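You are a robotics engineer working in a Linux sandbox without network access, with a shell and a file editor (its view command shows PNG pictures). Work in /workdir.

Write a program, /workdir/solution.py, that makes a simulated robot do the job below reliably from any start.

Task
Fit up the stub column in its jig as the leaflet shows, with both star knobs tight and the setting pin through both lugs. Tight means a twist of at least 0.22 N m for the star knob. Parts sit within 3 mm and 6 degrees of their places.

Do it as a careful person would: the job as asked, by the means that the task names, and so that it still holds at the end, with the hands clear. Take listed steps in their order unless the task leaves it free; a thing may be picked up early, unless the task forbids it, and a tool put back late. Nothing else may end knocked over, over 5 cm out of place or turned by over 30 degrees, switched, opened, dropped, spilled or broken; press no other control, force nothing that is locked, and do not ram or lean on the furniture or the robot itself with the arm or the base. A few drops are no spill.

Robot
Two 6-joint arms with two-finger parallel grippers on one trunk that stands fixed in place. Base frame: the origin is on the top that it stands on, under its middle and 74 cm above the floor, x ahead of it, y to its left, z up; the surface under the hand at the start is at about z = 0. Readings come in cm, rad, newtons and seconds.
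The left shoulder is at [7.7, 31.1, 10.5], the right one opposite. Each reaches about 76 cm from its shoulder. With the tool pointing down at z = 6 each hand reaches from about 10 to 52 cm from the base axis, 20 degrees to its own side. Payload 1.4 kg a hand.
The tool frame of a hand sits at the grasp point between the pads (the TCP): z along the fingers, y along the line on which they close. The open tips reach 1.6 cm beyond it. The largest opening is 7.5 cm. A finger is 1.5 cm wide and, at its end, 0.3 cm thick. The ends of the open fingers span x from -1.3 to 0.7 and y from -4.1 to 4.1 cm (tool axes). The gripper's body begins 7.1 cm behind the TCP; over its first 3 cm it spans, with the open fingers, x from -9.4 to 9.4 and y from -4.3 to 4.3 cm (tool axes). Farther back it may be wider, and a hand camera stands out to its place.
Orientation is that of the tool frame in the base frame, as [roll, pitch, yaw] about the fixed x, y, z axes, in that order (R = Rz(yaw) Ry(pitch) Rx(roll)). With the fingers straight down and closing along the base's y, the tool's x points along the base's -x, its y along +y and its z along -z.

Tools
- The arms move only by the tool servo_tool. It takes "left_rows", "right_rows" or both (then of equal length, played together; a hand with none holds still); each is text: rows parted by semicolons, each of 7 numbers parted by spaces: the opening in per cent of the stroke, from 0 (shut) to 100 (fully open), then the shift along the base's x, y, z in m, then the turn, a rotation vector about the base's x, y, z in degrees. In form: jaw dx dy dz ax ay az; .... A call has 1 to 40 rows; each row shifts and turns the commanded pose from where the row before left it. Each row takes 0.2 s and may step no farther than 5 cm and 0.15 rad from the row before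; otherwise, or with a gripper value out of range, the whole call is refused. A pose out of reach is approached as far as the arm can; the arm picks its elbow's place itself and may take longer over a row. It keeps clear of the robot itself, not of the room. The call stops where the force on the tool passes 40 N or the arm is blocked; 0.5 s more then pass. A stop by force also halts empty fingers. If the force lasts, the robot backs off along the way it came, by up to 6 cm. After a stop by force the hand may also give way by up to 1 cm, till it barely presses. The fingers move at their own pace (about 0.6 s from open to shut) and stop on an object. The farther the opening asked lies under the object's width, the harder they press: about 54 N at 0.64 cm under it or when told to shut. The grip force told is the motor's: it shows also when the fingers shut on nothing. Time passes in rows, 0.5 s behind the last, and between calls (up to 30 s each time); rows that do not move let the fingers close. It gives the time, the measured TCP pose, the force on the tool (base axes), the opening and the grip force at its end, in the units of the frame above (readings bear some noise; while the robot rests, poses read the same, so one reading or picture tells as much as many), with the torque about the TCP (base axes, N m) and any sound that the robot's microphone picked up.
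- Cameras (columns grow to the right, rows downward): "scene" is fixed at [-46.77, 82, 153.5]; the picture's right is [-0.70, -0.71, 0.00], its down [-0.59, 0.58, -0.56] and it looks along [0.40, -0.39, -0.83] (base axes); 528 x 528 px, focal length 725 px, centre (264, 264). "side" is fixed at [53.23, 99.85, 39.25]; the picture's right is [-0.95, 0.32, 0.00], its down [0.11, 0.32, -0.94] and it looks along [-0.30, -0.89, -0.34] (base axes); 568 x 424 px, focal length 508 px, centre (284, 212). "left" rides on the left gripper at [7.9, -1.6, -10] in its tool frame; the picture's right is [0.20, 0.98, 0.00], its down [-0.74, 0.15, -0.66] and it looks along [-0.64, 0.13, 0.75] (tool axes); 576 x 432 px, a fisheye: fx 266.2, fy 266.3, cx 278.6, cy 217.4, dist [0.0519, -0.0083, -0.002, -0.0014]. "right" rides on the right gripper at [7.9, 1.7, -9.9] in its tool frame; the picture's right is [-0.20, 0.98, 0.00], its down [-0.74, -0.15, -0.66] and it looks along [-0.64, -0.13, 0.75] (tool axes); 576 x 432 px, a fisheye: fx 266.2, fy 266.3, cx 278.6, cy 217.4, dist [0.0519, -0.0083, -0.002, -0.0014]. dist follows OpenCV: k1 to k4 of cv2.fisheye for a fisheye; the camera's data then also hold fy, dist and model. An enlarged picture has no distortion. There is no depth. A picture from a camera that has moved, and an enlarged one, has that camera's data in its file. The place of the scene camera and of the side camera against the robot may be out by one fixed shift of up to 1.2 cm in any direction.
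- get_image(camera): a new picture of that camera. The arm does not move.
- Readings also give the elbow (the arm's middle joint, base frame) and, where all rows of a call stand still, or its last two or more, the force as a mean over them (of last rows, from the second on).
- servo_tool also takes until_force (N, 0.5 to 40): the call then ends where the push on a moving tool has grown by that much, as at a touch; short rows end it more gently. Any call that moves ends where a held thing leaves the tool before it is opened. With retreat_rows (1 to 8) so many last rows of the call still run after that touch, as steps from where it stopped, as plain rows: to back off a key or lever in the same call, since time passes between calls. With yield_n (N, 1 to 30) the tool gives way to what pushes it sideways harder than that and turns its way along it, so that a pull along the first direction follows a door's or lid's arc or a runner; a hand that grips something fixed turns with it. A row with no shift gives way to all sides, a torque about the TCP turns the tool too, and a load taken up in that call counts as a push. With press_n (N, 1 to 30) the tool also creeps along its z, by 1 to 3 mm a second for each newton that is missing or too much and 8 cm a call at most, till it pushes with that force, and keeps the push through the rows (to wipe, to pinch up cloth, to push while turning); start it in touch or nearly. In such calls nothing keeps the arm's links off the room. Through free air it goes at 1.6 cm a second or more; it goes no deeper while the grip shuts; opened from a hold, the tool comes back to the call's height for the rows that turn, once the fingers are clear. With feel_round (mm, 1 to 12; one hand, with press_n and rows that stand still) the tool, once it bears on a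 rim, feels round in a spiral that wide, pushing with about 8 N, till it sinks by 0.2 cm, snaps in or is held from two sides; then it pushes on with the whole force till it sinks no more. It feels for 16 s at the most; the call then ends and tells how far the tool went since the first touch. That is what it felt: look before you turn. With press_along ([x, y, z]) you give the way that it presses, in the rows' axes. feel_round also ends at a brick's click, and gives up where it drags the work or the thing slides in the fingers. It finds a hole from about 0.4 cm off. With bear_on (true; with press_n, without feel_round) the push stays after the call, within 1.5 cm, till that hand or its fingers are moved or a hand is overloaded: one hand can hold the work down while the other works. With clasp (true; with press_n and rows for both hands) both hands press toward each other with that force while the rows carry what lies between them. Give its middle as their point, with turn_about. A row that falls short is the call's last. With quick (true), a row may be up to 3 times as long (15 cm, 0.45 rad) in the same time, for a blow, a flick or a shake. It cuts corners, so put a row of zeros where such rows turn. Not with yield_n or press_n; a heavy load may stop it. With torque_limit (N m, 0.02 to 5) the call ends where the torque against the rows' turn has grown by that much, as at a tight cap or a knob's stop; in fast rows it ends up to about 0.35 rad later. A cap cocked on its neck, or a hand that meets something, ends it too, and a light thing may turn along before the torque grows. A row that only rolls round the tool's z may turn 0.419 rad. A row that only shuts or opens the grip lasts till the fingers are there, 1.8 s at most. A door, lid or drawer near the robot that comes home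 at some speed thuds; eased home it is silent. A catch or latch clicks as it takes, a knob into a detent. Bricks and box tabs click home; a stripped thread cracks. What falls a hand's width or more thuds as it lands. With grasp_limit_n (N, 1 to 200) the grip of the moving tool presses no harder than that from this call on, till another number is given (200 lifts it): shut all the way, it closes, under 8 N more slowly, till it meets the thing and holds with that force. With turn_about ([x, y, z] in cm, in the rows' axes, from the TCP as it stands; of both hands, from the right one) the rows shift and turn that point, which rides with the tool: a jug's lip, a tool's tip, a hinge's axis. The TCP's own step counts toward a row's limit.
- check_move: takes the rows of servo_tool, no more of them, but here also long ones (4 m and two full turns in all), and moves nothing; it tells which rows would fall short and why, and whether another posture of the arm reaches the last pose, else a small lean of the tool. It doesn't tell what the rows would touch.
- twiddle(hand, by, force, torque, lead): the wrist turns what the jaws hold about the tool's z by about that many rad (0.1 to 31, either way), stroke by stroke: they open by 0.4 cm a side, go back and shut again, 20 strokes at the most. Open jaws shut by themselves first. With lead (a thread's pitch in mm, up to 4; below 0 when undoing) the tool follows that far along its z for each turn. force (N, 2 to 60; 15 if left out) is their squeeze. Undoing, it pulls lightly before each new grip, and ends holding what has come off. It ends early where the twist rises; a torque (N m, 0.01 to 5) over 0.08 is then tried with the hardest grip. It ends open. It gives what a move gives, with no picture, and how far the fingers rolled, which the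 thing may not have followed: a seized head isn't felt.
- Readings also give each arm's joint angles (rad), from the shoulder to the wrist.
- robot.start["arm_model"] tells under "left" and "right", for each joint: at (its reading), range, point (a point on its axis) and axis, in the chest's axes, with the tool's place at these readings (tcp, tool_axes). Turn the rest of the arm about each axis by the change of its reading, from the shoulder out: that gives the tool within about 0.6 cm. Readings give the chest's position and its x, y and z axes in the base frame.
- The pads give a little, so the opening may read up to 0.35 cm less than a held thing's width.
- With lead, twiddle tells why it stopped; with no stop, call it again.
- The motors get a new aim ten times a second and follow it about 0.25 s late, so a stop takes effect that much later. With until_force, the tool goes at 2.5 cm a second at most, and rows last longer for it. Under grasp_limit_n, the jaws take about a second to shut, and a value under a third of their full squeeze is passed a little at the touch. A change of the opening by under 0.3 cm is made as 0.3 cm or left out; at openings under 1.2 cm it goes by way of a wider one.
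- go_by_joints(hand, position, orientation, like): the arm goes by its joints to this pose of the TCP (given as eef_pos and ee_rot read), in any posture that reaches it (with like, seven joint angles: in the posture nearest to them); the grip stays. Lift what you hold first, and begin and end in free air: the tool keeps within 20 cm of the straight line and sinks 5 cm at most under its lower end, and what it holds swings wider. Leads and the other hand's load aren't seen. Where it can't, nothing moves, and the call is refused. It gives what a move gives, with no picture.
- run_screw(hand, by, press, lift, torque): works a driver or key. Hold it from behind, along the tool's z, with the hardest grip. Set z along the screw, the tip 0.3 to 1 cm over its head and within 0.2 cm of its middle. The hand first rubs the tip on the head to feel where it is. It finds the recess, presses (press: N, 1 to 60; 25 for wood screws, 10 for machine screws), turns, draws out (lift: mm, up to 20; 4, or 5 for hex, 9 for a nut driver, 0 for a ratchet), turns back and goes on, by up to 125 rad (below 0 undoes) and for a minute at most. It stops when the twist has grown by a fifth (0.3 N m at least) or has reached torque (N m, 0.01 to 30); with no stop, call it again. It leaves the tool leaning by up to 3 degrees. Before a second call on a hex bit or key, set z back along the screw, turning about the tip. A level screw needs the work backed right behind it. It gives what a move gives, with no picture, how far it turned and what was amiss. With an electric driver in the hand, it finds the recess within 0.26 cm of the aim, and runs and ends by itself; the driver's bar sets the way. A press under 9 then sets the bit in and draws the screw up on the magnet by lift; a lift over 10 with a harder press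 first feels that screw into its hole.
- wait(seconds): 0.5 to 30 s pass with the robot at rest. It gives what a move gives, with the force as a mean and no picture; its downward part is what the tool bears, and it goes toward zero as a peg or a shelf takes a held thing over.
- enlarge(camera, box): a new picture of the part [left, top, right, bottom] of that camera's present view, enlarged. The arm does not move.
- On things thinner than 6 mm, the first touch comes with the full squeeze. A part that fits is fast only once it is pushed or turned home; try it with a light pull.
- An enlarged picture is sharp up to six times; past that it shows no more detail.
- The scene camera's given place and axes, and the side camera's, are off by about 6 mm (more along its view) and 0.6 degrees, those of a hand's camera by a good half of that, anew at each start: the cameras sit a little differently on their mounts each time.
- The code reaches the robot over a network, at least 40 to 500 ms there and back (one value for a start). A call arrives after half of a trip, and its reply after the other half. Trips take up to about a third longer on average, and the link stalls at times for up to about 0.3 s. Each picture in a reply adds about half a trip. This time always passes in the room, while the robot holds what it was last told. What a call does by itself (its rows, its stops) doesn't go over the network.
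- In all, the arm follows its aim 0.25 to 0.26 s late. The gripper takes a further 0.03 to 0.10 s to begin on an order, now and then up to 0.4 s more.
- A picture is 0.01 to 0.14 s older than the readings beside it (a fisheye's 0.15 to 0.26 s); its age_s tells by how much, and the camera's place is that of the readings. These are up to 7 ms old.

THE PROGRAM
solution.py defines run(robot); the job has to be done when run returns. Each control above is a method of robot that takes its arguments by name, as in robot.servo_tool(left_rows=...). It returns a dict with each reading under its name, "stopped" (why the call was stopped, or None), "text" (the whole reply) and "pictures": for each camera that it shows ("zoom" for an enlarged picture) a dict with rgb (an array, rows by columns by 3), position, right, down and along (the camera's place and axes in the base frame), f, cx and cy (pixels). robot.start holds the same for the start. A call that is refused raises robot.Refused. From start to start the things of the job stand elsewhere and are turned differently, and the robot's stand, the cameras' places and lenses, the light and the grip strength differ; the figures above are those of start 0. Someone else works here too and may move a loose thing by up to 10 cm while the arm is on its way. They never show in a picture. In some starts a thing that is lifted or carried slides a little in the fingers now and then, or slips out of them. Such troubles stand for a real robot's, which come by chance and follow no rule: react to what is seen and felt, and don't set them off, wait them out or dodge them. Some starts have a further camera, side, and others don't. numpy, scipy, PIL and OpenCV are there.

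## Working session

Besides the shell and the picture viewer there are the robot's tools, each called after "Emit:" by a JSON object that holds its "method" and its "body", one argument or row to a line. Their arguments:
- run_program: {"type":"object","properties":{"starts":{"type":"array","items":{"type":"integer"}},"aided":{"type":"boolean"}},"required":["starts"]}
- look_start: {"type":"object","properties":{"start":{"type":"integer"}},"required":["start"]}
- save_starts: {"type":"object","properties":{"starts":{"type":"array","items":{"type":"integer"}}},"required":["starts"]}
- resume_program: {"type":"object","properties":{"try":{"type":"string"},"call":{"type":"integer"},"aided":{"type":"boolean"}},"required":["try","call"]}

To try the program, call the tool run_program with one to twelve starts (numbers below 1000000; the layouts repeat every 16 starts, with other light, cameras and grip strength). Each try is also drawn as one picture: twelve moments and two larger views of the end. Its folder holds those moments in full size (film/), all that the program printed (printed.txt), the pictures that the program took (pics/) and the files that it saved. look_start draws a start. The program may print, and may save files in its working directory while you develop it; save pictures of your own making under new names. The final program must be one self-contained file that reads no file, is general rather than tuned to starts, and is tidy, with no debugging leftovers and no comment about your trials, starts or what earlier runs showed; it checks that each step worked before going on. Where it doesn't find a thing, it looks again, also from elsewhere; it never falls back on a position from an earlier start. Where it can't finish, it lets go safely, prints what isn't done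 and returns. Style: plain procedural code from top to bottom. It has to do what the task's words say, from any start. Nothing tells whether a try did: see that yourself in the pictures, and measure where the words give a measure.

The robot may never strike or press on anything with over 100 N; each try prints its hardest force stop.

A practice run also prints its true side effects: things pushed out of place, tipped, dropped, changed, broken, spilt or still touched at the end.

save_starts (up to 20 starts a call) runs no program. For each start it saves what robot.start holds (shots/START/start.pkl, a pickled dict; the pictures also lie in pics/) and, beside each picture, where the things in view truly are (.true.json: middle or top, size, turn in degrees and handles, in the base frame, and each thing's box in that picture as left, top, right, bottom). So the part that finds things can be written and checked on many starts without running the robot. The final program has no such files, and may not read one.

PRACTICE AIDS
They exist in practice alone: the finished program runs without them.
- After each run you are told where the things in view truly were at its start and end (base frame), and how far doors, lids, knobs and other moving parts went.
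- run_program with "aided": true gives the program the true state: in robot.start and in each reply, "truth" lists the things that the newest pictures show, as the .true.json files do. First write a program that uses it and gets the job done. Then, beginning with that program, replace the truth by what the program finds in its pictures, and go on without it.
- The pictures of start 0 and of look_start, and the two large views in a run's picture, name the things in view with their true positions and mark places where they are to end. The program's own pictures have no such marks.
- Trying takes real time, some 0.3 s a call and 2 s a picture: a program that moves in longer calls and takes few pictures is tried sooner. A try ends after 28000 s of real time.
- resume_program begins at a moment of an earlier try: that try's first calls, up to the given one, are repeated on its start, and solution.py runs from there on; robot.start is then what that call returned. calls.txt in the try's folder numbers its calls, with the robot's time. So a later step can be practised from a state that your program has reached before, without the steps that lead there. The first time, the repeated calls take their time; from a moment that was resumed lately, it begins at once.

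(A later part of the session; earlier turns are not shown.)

View /workdir/runs/053_start443/film.png

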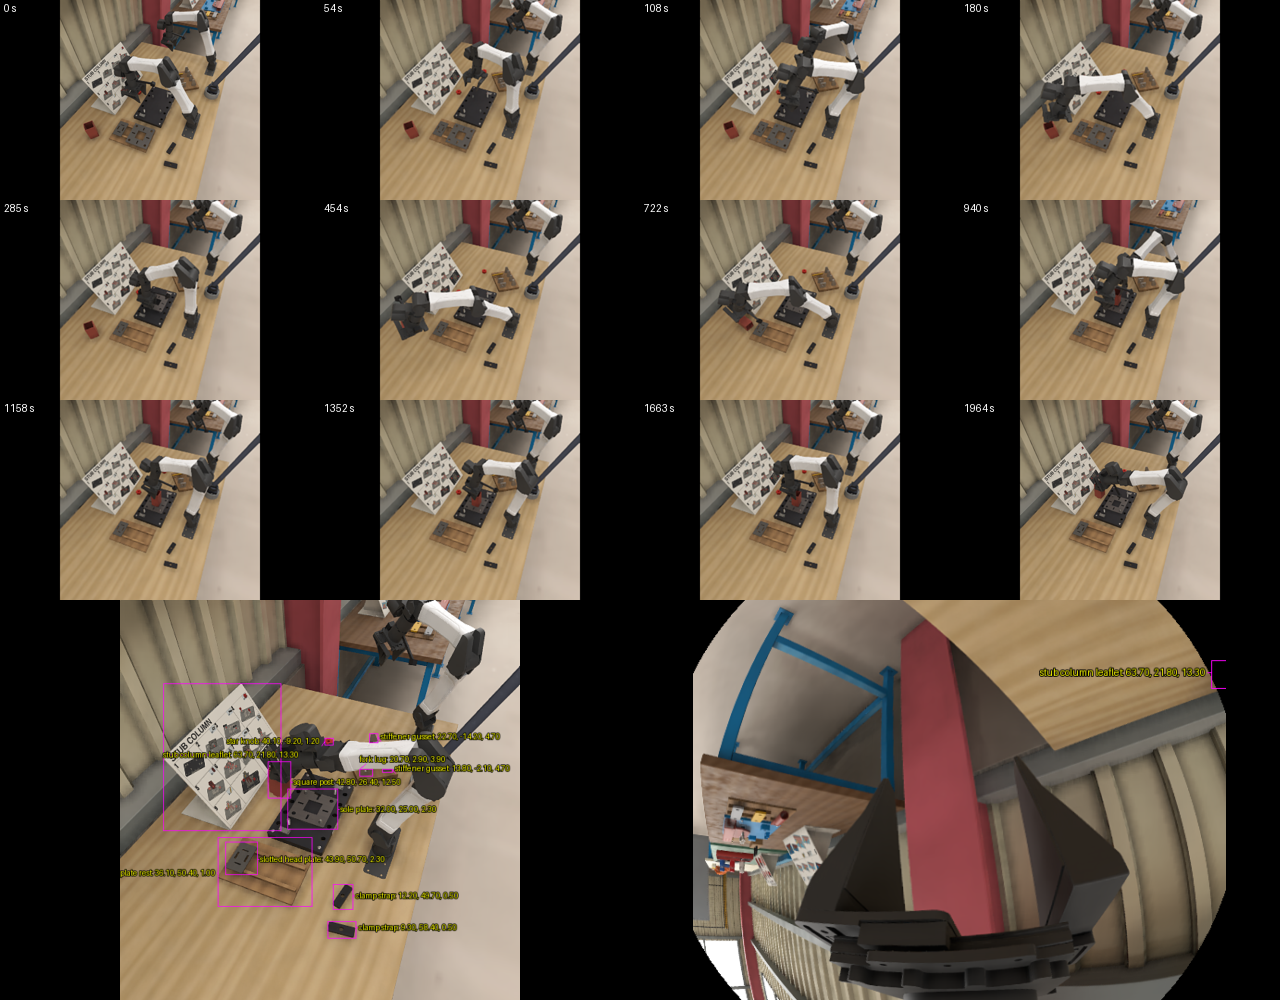

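```bash
cd /workdir; ls dev; wc -l dev/*.py; diff -r /tmp/dev_051 dev | head -120
```

```text
[ctx14] solution.py = final.py (md5 7d1a1087); final batches 512-519, 520-527
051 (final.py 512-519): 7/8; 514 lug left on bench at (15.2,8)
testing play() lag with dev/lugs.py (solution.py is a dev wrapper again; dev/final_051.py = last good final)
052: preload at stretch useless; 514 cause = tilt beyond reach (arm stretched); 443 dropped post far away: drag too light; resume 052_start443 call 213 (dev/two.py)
A
D
G
L
S
T
__pycache__
arm.py
base.py
build.py
c_fit.py
c_model.py
dbg.py
devtools.py
drawb.py
drawl.py
drops.py
final_051.py
find.py
full.py
geo.py
handle.py
head.txt
kin.py
lugs.py
m.py
m_fing.py
m_fing2.py
m_hold.py
m_jig.py
m_more.py
m_rest.py
m_sole.py
meas.py
parts.py
pins.py
plan.py
rp.py
see.py
sub.py
t1.py
t10.py
t2.py
t3.py
t4.py
t5.py
t6.py
t7.py
t8.py
t9.py
track.py
two.py
why.py
   319 dev/arm.py
    55 dev/base.py
    28 dev/build.py
    21 dev/c_fit.py
    31 dev/c_model.py
     8 dev/dbg.py
    37 dev/devtools.py
    17 dev/drawb.py
    16 dev/drawl.py
    38 dev/drops.py
  2594 dev/final_051.py
   164 dev/find.py
    13 dev/full.py
   214 dev/geo.py
  1144 dev/handle.py
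    67 dev/kin.py
    30 dev/lugs.py
    11 dev/m.py
    52 dev/m_fing.py
    71 dev/m_fing2.py
    30 dev/m_hold.py
    29 dev/m_jig.py
    42 dev/m_more.py
    18 dev/m_rest.py
    19 dev/m_sole.py
    87 dev/meas.py
   118 dev/parts.py
    30 dev/pins.py
   332 dev/plan.py
    17 dev/rp.py
    96 dev/see.py
     2 dev/sub.py
    17 dev/t1.py
    18 dev/t10.py
    20 dev/t2.py
    15 dev/t3.py
    39 dev/t4.py
     7 dev/t5.py
    15 dev/t6.py
     9 dev/t7.py
     9 dev/t8.py
    14 dev/t9.py
   217 dev/track.py
    18 dev/two.py
    26 dev/why.py
  6174 total
Binary files /tmp/dev_051/__pycache__/arm.cpython-313.pyc and dev/__pycache__/arm.cpython-313.pyc differ
Binary files /tmp/dev_051/__pycache__/handle.cpython-313.pyc and dev/__pycache__/handle.cpython-313.pyc differ
Binary files /tmp/dev_051/__pycache__/plan.cpython-313.pyc and dev/__pycache__/plan.cpython-313.pyc differ
diff -r /tmp/dev_051/arm.py dev/arm.py
281a282,286
> def play(cell, hand):
>     """How much more the tool of a far-stretched arm lags its aim, through the joints' friction."""
>     return cell.get('k', 1) * 0.025 * max(np.linalg.norm(tool_now(cell, hand)[:2, 3] - DRAWN[hand]['foot'][:2]) - 42, 0)
> 
> 
284c289
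<     lost = (sent - step_between(start, tool_read(cell['now'], hand)))[:3] @ unit(sent[:3] + 1e-9)
---
>     lost, most = (sent - step_between(start, tool_read(cell['now'], hand)))[:3] @ unit(sent[:3] + 1e-9), most + play(cell, hand)
Only in dev: final_051.py
diff -r /tmp/dev_051/handle.py dev/handle.py
632c632
<     meets = MEETS[kind]
---
>     meets, lag = MEETS[kind], play(cell, hand)
637,638c637,638
<         keys = [(x, y, meets + dip + 0.25, -roll * b, pitch * a), (x, y, meets + dip - 0.3, -roll * b, pitch * a),
<                 (0.45 * a, 0.5 * b, meets + dip - 0.5, -roll * b, pitch * a), (0.05 * a, 0.05 * b, -0.3, 0, 0)]
---
>         keys = [(x, y, meets + dip + 0.25, -roll * b, pitch * a), (x, y, meets + dip - 0.3 - lag, -roll * b, pitch * a),
>                 (0.45 * a, 0.5 * b, meets + dip - 0.5 - lag, -roll * b, pitch * a), (0.05 * a, 0.05 * b, -0.3 - lag, 0, 0)]
641c641
<         level, keys = 0.0, [(0, 0, meets + 0.3, 0, 0), (0, 0, -0.3, 0, 0)]
---
>         level, keys = 0.0, [(0, 0, meets + 0.3, 0, 0), (0, 0, -0.3 - lag, 0, 0)]
655c655
<     rise(cell, hand, depth - 0.15 if seated else depth + meets + 0.5)
---
>     rise(cell, hand, lag + (depth - 0.15 if seated else depth + meets + 0.5))
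674,675c674,676
<     """Presses the shut fingertips on a thing, draws it along and finds it again."""
<     hand = plan['hand']
---
>     """Presses the shut fingertips on a thing, draws it along and finds it again.
>     The heavy post, or a thing that has stayed behind before, is pressed harder."""
>     hand, start = plan['hand'], corners_of(cell['things'], name).mean(0)
679c680,682
<     rise(cell, hand, -0.7)
---
>     depth = (2.5 if name == 'post' else 0.7) + play(cell, hand) + 0.5 * min(cell['failures'].count(name), 3)
>     rise(cell, hand, -depth, 6)
>     note('  pressed', depth, tool_now(cell, hand)[:3, 3], cell['now'][hand + '_wrist_force'])
682,683c685,688
<     rise(cell, hand, 4.5, 6)
<     hunt(cell, name, corners_of(cell['things'], name).mean(0) + plan['drag'])
---
>     rise(cell, hand, depth + 3.8, 8)
>     hunt(cell, name, start + plan['drag'])
>     if np.linalg.norm(corners_of(cell['things'], name).mean(0) - start) < 0.3 * np.linalg.norm(plan['drag']):
>         cell['failures'].append(name)
Only in dev: lugs.py
diff -r /tmp/dev_051/plan.py dev/plan.py
203a204
>     marks = {k: 2.5 * cell['failures'].count((name, hand, g['lean'])) for k, (hand, g) in holds.items()}
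205c206
<         way['cost'] += 2.5 * cell['failures'].count((name, holds[k][0], holds[k][1]['lean']))
---
>         way['cost'] += marks[k]
213c214,215
<                 second, _ = cheapest(ways_at(cell, name, stop, {k: holds[k] for k in there if k >= 0}), there)
---
>                 onward = ways_at(cell, name, stop, {k: holds[k] for k in there if k >= 0})
>                 second = min((way['cost'] + marks[k] + there[k]['cost'] for k, way in onward.items()), default=np.inf)
Only in dev: two.py
```

```bash
cd /workdir; sed -n 560,800p dev/handle.py
```

```text
    return to_twist(inverse(goal_of(cell, plan)) @ placed(cell['things'], name))


def holding_at(cell, name, plan, M):
    """The tool pose that holds the thing at M from its planned pose."""
    return goal_of(cell, plan) @ M @ inverse(cell['things'][name]['at'])


def look_at_place(cell, name, plan, rough=False):
    """Looks at the held thing and at the place that it goes to."""
    if not still_held(cell, name):
        raise Trouble(f'the {name} slipped out')
    x, y, z = SIGHT[kind_of(name)]
    points = apply(goal_of(cell, plan), list(itertools.product((-x, x), (-y, y), (-0.5, z))))
    if name == 'pin':
        points = np.vstack([points, corners_of(cell['things'], name)])
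    base = plan['place']['parent']
    for afresh in (rough, True):
        found = look(cell, plan['hand'], base or name, None if rough and base else points, rough=afresh)
        if found is None or found > 0.3:
            return
    raise Trouble(f'the {base or name} was not seen')


def carry(cell, name, plan):
    """Takes the held thing through free air to just short of its place; where the post will hide it, it is looked at first."""
    M, back = goal_of(cell, plan), inverse(cell['things'][name]['at'])
    park(cell, other(plan['hand']))
    if kind_of(name) == 'gusset' and plan['place']['parent'] == 'sole' and back[0, 0] < 0:
        hover(cell, plan['hand'], [M @ shift(1.5, y, z) @ back for z in (6.5, 5) for y in (6, -6, 4.5, -4.5)] + [lifted('gusset', plan['place'], M) @ back])
        look_at_load(cell, name)
        back = inverse(cell['things'][name]['at'])
    hover(cell, plan['hand'], [lifted(kind_of(name), plan['place'], M, more) @ back for more in (2, 1, 0)])
    look_at_place(cell, name, plan, rough=True)
    look_at_load(cell, name)
    ways = ways_at(cell, name, plan['place'], {0: present_hold(cell, name)}, [plan['to']['alike']])
    if not ways:
        raise Trouble(f'the {name} has shifted too far in the fingers')
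    plan['to'] = ways[0]


def line_up(cell, name, plan, M, within, point=(0, 0, 0)):
    """Brings the held thing, by sight, to M from its planned pose."""
    hand, things = plan['hand'], cell['things']
    for _ in range(4):
        settle(cell, hand, holding_at(cell, name, plan, M), 0.7 * within, apply(things[name]['at'], point))
        look_at_place(cell, name, plan)
        far, turned = miss(cell, hand, holding_at(cell, name, plan, M), apply(things[name]['at'], point))
        note('  lined', far, turned, off_goal(cell, name, plan) * (1, 1, 1, 57.3, 57.3, 57.3))
        if far < within and turned < 0.9:
            return
        if far > 1.2:
            break
    if far > within + 0.45:
        raise Trouble(f'something holds the {name} up')


def tilted(key, level):
    return shift(*key[:3]) @ shift(z=level) @ turn('xy', key[3:]) @ shift(z=-level)


def lead(cell, name, plan, keys, level=0.0):
    """Leads the held thing through poses, each x, y, z, roll and pitch about a point at that level."""
    keys = np.array(keys, float)
    path = np.vstack([np.linspace(a, b, 4 + int(2 * np.abs(b - a)[:3].max()), endpoint=False) for a, b in zip(keys, keys[1:])] + [keys[-1]])
    return sweep(cell, plan['hand'], [holding_at(cell, name, plan, tilted(key, level)) for key in path])


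def seat(cell, name, plan, attempt):
    """One try at setting the held thing into its place. A close fit goes in tilted: its lowest corner is set
    inside the hole and drawn into the hole's corner, and the thing is righted as it sinks."""
    kind, hand = kind_of(name), plan['hand']
    meets, lag = MEETS[kind], play(cell, hand)
    if kind in TILTS:
        level, length, width, roll, pitch = TILTS[kind]
        a, b = 1 if kind == 'gusset' else (-1) ** (attempt // 2), (-1) ** attempt
        x, y, dip = -0.1 * a, -0.13 * b, length * sine(pitch) + width * sine(roll)
        keys = [(x, y, meets + dip + 0.25, -roll * b, pitch * a), (x, y, meets + dip - 0.3 - lag, -roll * b, pitch * a),
                (0.45 * a, 0.5 * b, meets + dip - 0.5 - lag, -roll * b, pitch * a), (0.05 * a, 0.05 * b, -0.3 - lag, 0, 0)]
        keys = keys + np.outer((1, 1, 1.6, 1.6), (OFF_POST[attempt] * (kind == 'gusset'), 0, 0, 0, 0))
    else:
        level, keys = 0.0, [(0, 0, meets + 0.3, 0, 0), (0, 0, -0.3 - lag, 0, 0)]
    if attempt:
        look_at_load(cell, name)
    line_up(cell, name, plan, tilted(keys[0], level), 0.12, (0, 0, level))
    lead(cell, name, plan, keys, level)
    note('  seat', attempt, off_goal(cell, name, plan) * (1, 1, 1, 57.3, 57.3, 57.3), cell['now'][hand + '_wrist_force'])
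    depth = 0.3
    if off_goal(cell, name, plan)[2] > 0.15:
        depth = 0.7
        stir = [(0.35 * a, 0.35 * b, -0.6, b, -a) for a, b in ((1, 0), (0, 1), (-1, 0), (0, -1))]
        lead(cell, name, plan, [(0, 0, -0.3, 0, 0)] + stir + [(0, 0, -0.7, 0, 0)], level)
    look_at_place(cell, name, plan)
    seated = off_goal(cell, name, plan)[2] < 0.5 * min(meets, 0.8)
    note('  seat seen', off_goal(cell, name, plan) * (1, 1, 1, 57.3, 57.3, 57.3))
    rise(cell, hand, lag + (depth - 0.15 if seated else depth + meets + 0.5))
    return seated


def lower(cell, hand, most):
    """Lowers a hand by small steps till something stops it; tells whether something did."""
    heights = [tool_now(cell, hand)[2, 3]]
    rise(cell, hand, -0.3)
    for _ in np.arange(0, most, 0.3):
        rise(cell, hand, -0.3)
        heights.append(tool_now(cell, hand)[2, 3])
        note('  stand', heights[0] - heights[-1])
        if len(heights) > 3 and heights[-3] - heights[-1] < 0.2:
            rise(cell, hand, 0.25)
            return True
    return False


def drag(cell, name, plan):
    """Presses the shut fingertips on a thing, draws it along and finds it again.
    The heavy post, or a thing that has stayed behind before, is pressed harder."""
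    hand, start = plan['hand'], corners_of(cell['things'], name).mean(0)
    note('DRAG', name, hand, plan['grip']['lean'], plan['drag'], plan['cost'])
    reach_for(cell, name, hand, plan['grip'], plan['from'])
    lower(cell, hand, 2)
    depth = (2.5 if name == 'post' else 0.7) + play(cell, hand) + 0.5 * min(cell['failures'].count(name), 3)
    rise(cell, hand, -depth, 6)
    note('  pressed', depth, tool_now(cell, hand)[:3, 3], cell['now'][hand + '_wrist_force'])
    glide(cell, hand, pose(plan['drag']) @ tool_now(cell, hand), 0.5)
    note('  dragged', tool_now(cell, hand)[:3, 3], cell['now'][hand + '_wrist_force'])
    rise(cell, hand, depth + 3.8, 8)
    hunt(cell, name, start + plan['drag'])
    if np.linalg.norm(corners_of(cell['things'], name).mean(0) - start) < 0.3 * np.linalg.norm(plan['drag']):
        cell['failures'].append(name)


def stand(cell, name, plan):
    """Sets the held thing on the bare bench."""
    line_up(cell, name, plan, shift(z=2 if name == 'sole' else 1.2), 0.25)
    if not lower(cell, plan['hand'], 4):
        raise Trouble(f'the {name} did not meet the bench')


def let_go(cell, name, plan, short=np.eye(4)):
    """Opens the fingers, draws them away and makes sure that the thing is seen in its place."""
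    things, hand, place = cell['things'], plan['hand'], plan['place']
    at = place['at'] @ plan['to']['alike'] @ short
    away = placed(things, place['parent']) @ at @ inverse(things[name]['at']) @ plan['to']['exit']
    at = at @ inverse(plan['to']['alike'])
    open_to(cell, hand, plan['grip']['opening'])
    put(things, name, place['parent'], at, place['parent'] and 'strokes' not in place)
    glide(cell, hand, away, 0.7)
    slack = np.inf if not place['parent'] else 2.5 if 'strokes' in place or name == 'pin' else 1
    found = look(cell, hand, name, corners_of(things, name), {name: UNSEATED}, rough=not place['parent'])
    for again in (True, False):
        off = to_twist(inverse(at) @ things[name]['at'])
        note('IN PLACE', name, found, off * (1, 1, 1, 57.3, 57.3, 57.3))
        if (found or 0) > 0.45 and np.linalg.norm(off / (0.35, 0.35, 0.25, 0.07, 0.07, 0.07)) < slack:
            return
        if again:
            found = inspect(cell, name)
    raise Trouble(f'the {name} is not in its place')


# ---------------------------------------------------------------- the knobs

ON_STUD = doubt(0.03, 0.03, 0.15, 0.3, 0.3, 6)


def twist(cell, hand, axis, degrees, **options):
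    """Turns the tool clockwise, as seen from above, about an upright axis through this point."""
    tool, about = tool_now(cell, hand), pose(axis)
    return sweep(cell, hand, [about @ turn('z', -a) @ inverse(about) @ tool for a in degrees * eased(int(abs(degrees) / 5) + 3)], **options)


def start_thread(cell, name, plan):
    """Sets the knob on its stud and turns it under a light push until a pull no longer lifts it."""
    hand, axis, stroke = plan['hand'], goal_of(cell, plan)[:3, 3], plan['to']['stroke']
    for _ in range(6):
        line_up(cell, name, plan, shift(z=MEETS['knob'] + 0.3), 0.1)
        rise(cell, hand, -1.1)
        twist(cell, hand, axis, stroke)
        low = tool_now(cell, hand)[2, 3]
        rise(cell, hand, 1.5)
        note('  thread', off_goal(cell, name, plan), tool_now(cell, hand)[2, 3] - low)
        if tool_now(cell, hand)[2, 3] - low < 0.27 and off_goal(cell, name, plan)[2] < 1.2:
            rise(cell, hand, -0.8)
            plan['to']['alike'] = plan['to']['alike'] @ turn('z', -stroke)
            return
        rise(cell, hand, 0.8)
        twist(cell, hand, axis, -stroke)
    raise Trouble(f'the {name} did not take its thread')


def tighten(cell, hand, axis):
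    """Turns on by small steps until the twist is about twice the one asked; tells whether it got there."""
    for _ in range(8):
        twist(cell, hand, axis, 3)
        note('  torque', cell['now'][hand + '_moment'][2], yaw_of(tool_now(cell, hand)))
        if cell['now'][hand + '_moment'][2] > 0.52:
            twist(cell, hand, axis, -1.5)
            return True
    return False


def run_down(cell, name, goal, hand, g, way):
    """Runs a knob down its stud stroke by stroke and tightens it."""
    things, start = cell['things'], where(cell, goal) @ way['alike']
    axis, g = start[:3, 3], dict(g, opening=STROKE)

    def new_grip():
        """Takes the knob's first pair of hollows after the stroke's start; gives how far after it they lie."""
        knob = placed(things, name)
        late = (yaw_of(start) - yaw_of(knob) + 12) % 60 - 12
        put(things, name, 'jig', inverse(placed(things, 'jig')) @ flat(*axis[:2], knob[2, 3], yaw_of(start) - late), False)
        return max(late, 0)

    late = new_grip()
    reach_for(cell, name, hand, g, dict(way, alike=np.eye(4)), {name: ON_STUD})
    for _ in range(50):
        height = placed(things, name)[2, 3] - axis[2]
        open_to(cell, hand, 0)
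        attach(things, name, hand)
        stopped = twist(cell, hand, axis, way['stroke'] - late, torque_limit=0.3)
        note('  stroke', way['stroke'] - late, height, cell['now'][hand + '_grip_width'], cell['now'][hand + '_moment'], stopped)
        tight = stopped and height < 0.3 and tighten(cell, hand, axis)
        away, yaw = tool_now(cell, hand) @ way['exit'], yaw_of(placed(things, name))
        late = new_grip()
        open_to(cell, hand, STROKE)
        if tight:
            glide(cell, hand, away)
            return
        twist(cell, hand, axis, wrap(yaw - yaw_of(placed(things, name)) + 90) - 90)
        settle(cell, hand, placed(things, name) @ g['tool'], 0.3)
        if (look(cell, hand, name, unsure={name: ON_STUD}, rough=True) or 0) < 0.35:
            raise Trouble(f'the {name} is not seen on its stud')
        settle(cell, hand, placed(things, name) @ g['tool'], 0.15)
    raise Trouble(f'the {name} does not come tight')


def screw_down(cell, name, goal):
    """Tightens a knob that sits on its thread, with the hand that does it best."""
    holds = holds_of(GRIPS['knob'])
    ways = ways_at(cell, name, dict(goal, strokes=(180, 120, 60)), holds)
    for k in 2 * sorted(ways, key=lambda k: ways[k]['cost'])[:2]:
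        note('SCREW', name, holds[k][0], holds[k][1]['lean'], ways[k]['stroke'], ways[k]['cost'])
```

```bash
cd /workdir; sed -n 270,319p dev/arm.py; cut -c1-200 runs/053_start443/log.txt | grep -v "^  look\|glide" | head -120
```

```text
def rise(cell, hand, height, rows=3):
    return servo(cell, hand, np.outer(np.diff(eased(rows)), (0, 0, height, 0, 0, 0)))


def miss(cell, hand, tool, point=(0, 0, 0)):
    """How far, in cm and degrees, a point of the tool is from where this pose would put it."""
    step = step_between(tool_now(cell, hand) @ shift(*point), tool @ shift(*point))
    return np.linalg.norm(step[:3]), np.degrees(np.linalg.norm(step[3:]))


def play(cell, hand):
    """How much more the tool of a far-stretched arm lags its aim, through the joints' friction."""
    return cell.get('k', 1) * 0.025 * max(np.linalg.norm(tool_now(cell, hand)[:2, 3] - DRAWN[hand]['foot'][:2]) - 42, 0)


def held_up(cell, hand, start, sent, most):
    """Tells whether the tool has fallen so far short of the steps sent since a reading, and if so eases off."""
    lost, most = (sent - step_between(start, tool_read(cell['now'], hand)))[:3] @ unit(sent[:3] + 1e-9), most + play(cell, hand)
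    if lost > most:
        note('   held up', lost, sent)
        servo(cell, hand, np.outer([-0.4, -0.3, 0], sent * min(lost / np.linalg.norm(sent[:3]), 1)))
    return lost > most


def settle(cell, hand, tool, within=0.1, point=(0, 0, 0), tries=6):
    """Goes to a pose close by and nudges the tool until it rests there in spite of the joints' friction."""
    far, turned = miss(cell, hand, tool)
    start, sent = tool_read(cell['now'], hand), step_to(cell, hand, tool)
    if far > 0.8 or turned > 4:
        if glide(cell, hand, tool, 0.8):
            raise Trouble(f'something is in the way of the {hand} hand')
        if held_up(cell, hand, start, sent, 1 + 0.1 * far):
            return
    start, sent = tool_read(cell['now'], hand), np.zeros(6)
    for _ in range(tries):
        far, turned = miss(cell, hand, tool, point)
        step = step_to(cell, hand, tool)
        if far < within and turned < 0.2 + 6 * within or far > 5 or turned > 14:
            return
        sent += 0.9 * step
        if servo(cell, hand, np.outer([0.5, 0.4, 0, 0], step)) or held_up(cell, hand, start, sent, 0.75):
            return


def open_to(cell, hand, opening, **options):
    cell[hand]['jaw'] = float(np.clip(opening, 0, STROKE))
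    servo(cell, hand, np.zeros((3, 6)), **options)
    return cell['now'][hand + '_grip_width']
  spot [60.  58.2  1.2] 1.45
  spot [64.  65.   1.2] 0.43
  spot [68.  58.2  1.2] 0.21
   swings [ 0.    0.03 -0.04]
RECOGNISE 1 post 0 [60.  58.2  1.2] [0.64, 0.62, 0.63, 0.62] 0.64 327.0 [[ 0.79 -0.62 -0.02]
 [59.   60.35  2.71]]
RECOGNISE 2 post 1 [63.17 57.08  2.62] [0.47, 0.47, 0.47, 0.47, 0.48, 0.47, 0.47, 0.47] 0.48 697.0 [[-0.78  0.62 -0.  ]
 [66.97 54.3   2.63]]
   swings [-0.02  0.04 -0.05]
look 3 post post=0.62/164 hand [ 0.05 -0.03  0.01 -0.3  -0.4  -0.56]
   moved post [ 0.   -0.04  0.15 -0.    0.   -0.  ]
post tabs [0.07 0.03 0.   0.28]
look 4 post post=0.59/608 hand [ 0.14 -0.13  0.04  0.43  0.54  0.26]
   moved post [-0.04  0.   -0.   -0.    0.    0.  ]
DRAG post left 42 [-8.66 -5.    0.  ] 6.42
post tabs [0.61 0.07 0.06 0.07]
look 5 post post=0.64/671 hand [-0.06  0.    0.01  0.27  0.4  -0.03]
   moved post [-0.42  0.    0.14 -0.    0.    0.  ]
  miss 2.29 0.67
post tabs [0.81 0.09 0.05 0.07]
look 6 post post=0.62/797 hand [ 0.13 -0.09  0.01 -0.01 -0.04 -0.44]
   moved post [ 0.04  0.    0.   -0.    0.    0.  ]
  miss 0.21 0.35
  miss 1.52 0.35
post tabs [0.99 0.09 0.04 0.06]
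look 7 post post=0.63/815 hand [-0.03  0.01 -0.01 -0.03 -0.02 -0.01]
   moved post [-0.05  0.    0.   -0.    0.    0.  ]
  miss 0.09 0.17
  stand 0.33
  stand 0.39
  stand 0.44
  pressed 3.03 [64.54 58.28  6.25] [2.6, 2.0, 4.7]
  dragged [54.05 52.35  2.33] [2.1, 1.7, 0.1]
  spot [60.8 57.   1.2] 1.6
  spot [64.  64.2  1.2] 0.45
  spot [66.4 51.4  1.2] 0.3
RECOGNISE 8 post 0 [60.8 57.   1.2] [0.69, 0.67, 0.65, 0.65] 0.69 311.0 [[ 0.79 -0.62 -0.01]
 [59.24 60.71  2.66]]
RECOGNISE 9 post 1 [63.42 57.45  2.62] [0.52, 0.51, 0.48, 0.49, 0.05, 0.06, 0.06, 0.04] 0.52 480.0 [[ 0.79 -0.62 -0.  ]
 [59.3  60.7   2.65]]
look 10 post post=0.65/120 hand [ 0.03 -0.03  0.02 -0.1  -0.12 -0.12]
   moved post [-0.03  0.   -0.12 -0.    0.   -0.  ]
post tabs [0.27 0.02 0.02 0.01]
look 11 post post=0.62/481 hand [ 0.05 -0.05  0.05  0.12  0.16  0.04]
   moved post [-0.04  0.   -0.   -0.    0.   -0.  ]
DRAG post left 42 [-8.66 -5.    0.  ] 6.57
post tabs [0.6  0.11 0.06 0.02]
look 12 post post=0.64/675 hand [-0.08  0.02  0.01  0.25  0.37  0.29]
   moved post [-0.38  0.    0.21 -0.    0.   -0.  ]
  miss 2.0 0.89
   swings [ 0.04 -0.08 -0.08]
post tabs [0.81 0.11 0.04 0.01]
look 13 post post=0.62/803 hand [ 0.01 -0.   -0.   -0.03 -0.05 -0.39]
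   moved post [ 0.02  0.   -0.   -0.    0.   -0.  ]
  miss 0.2 0.81
  miss 1.37 0.81
post tabs [0.94 0.09 0.04 0.02]
look 14 post post=0.63/802 hand [ 0.06 -0.06  0.    0.04  0.05  0.14]
   moved post [-0.05  0.   -0.   -0.    0.   -0.  ]
  miss 0.8 0.76
post tabs [1.06 0.09 0.03 0.04]
look 15 post post=0.61/821 hand [ 0.07 -0.08 -0.01  0.02  0.05 -0.18]
   moved post [-0.09 -0.   -0.   -0.    0.   -0.  ]
  miss 0.32 0.45
post tabs [1.16 0.09 0.03 0.04]
look 16 post post=0.62/816 hand [ 0.01 -0.01 -0.   -0.03 -0.04  0.02]
   moved post [ 0.01  0.    0.   -0.    0.   -0.  ]
  miss 0.06 0.31
  stand 0.37
  stand 0.41
  stand 0.43
  pressed 3.54 [64.93 58.58  6.2 ] [1.4, 1.4, 4.7]
  dragged [54.42 52.69  2.04] [5.5, 2.8, -1.0]
  spot [61.6 56.6  1.2] 1.78
  spot [68.8 53.4  1.2] 0.81
  spot [62.  64.6  1.2] 0.56
   swings [-0.05  0.11 -0.02]
RECOGNISE 17 post 0 [61.6 56.6  1.2] [0.63, 0.62, 0.62, 0.62] 0.63 355.0 [[-0.79  0.61 -0.01]
 [67.3  54.66  2.43]]
RECOGNISE 18 post 1 [63.12 57.92  2.4 ] [0.61, 0.61, 0.65, 0.67, 0.67, 0.65, 0.65, 0.58] 0.67 736.0 [[ 0.79 -0.61  0.  ]
 [59.45 60.71  2.29]]
look 19 post post=0.65/147 hand [-0.02  0.    0.01 -0.11 -0.12  0.27]
   moved post [-0.1   0.    0.04 -0.    0.   -0.  ]
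post tabs [0.44 0.02 0.02 0.13]
look 20 post post=0.63/566 hand [ 0.09 -0.06  0.04  0.27  0.34  0.03]
   moved post [ 0.03  0.   -0.   -0.    0.   -0.  ]
DRAG post left 42 [-8.66 -5.    0.  ] 7.09
post tabs [0.71 0.09 0.03 0.11]
look 21 post post=0.65/660 hand [-0.08 -0.01  0.01  0.27  0.44  0.24]
   moved post [-0.6  -0.    0.16 -0.    0.   -0.  ]
  miss 2.76 0.6
post tabs [0.88 0.1  0.02 0.09]
look 22 post post=0.62/800 hand [ 0.25 -0.18 -0.    0.02 -0.01 -0.52]
   moved post [ 0.05  0.    0.   -0.    0.   -0.  ]
  miss 0.31 0.59
post tabs [1.01 0.11 0.04 0.07]
look 23 post post=0.63/795 hand [ 0.03 -0.02  0.   -0.11 -0.14 -0.13]
   moved post [-0.  0.  0. -0.  0. -0.]
  miss 0.19 0.52
  miss 1.61 0.52
post tabs [1.13 0.09 0.03 0.05]
look 24 post post=0.63/810 hand [-0.05  0.02 -0.    0.06  0.08  0.17]
   moved post [-0.06  0.    0.   -0.    0.   -0.  ]
  miss 0.51 0.54
post tabs [1.2  0.08 0.03 0.04]
look 25 post post=0.62/811 hand [-0.06  0.04  0.01 -0.06 -0.06 -0.15]
   moved post [-0.02  0.   -0.   -0.    0.   -0.  ]
  miss 0.18 0.14
  stand 0.48
  stand 0.51
  stand 0.52
  pressed 4.05 [65.96 59.2   6.04] [5.8, 2.5, 3.3]
  dragged [57.37 54.85  5.55] [2.8, 2.2, 3.7]
  spot [55.2 49.8  1.2] 1.38
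  spot [62.8 52.2  1.2] 0.78
  spot [51.2 56.6  1.2] 0.54
RECOGNISE 26 post 0 [55.2 49.8  1.2] [0.72, 0.71, 0.69, 0.68] 0.72 231.0 [[ 0.97 -0.26  0.01]
 [50.89 52.18  2.34]]
RECOGNISE 27 post 1 [56.01 50.83  2.42] [0.67, 0.67, 0.62, 0.65, 0.67, 0.67, 0.65, 0.65] 0.67 645.0 [[ 0.97 -0.25 -0.  ]
 [50.82 52.07  2.47]]
```

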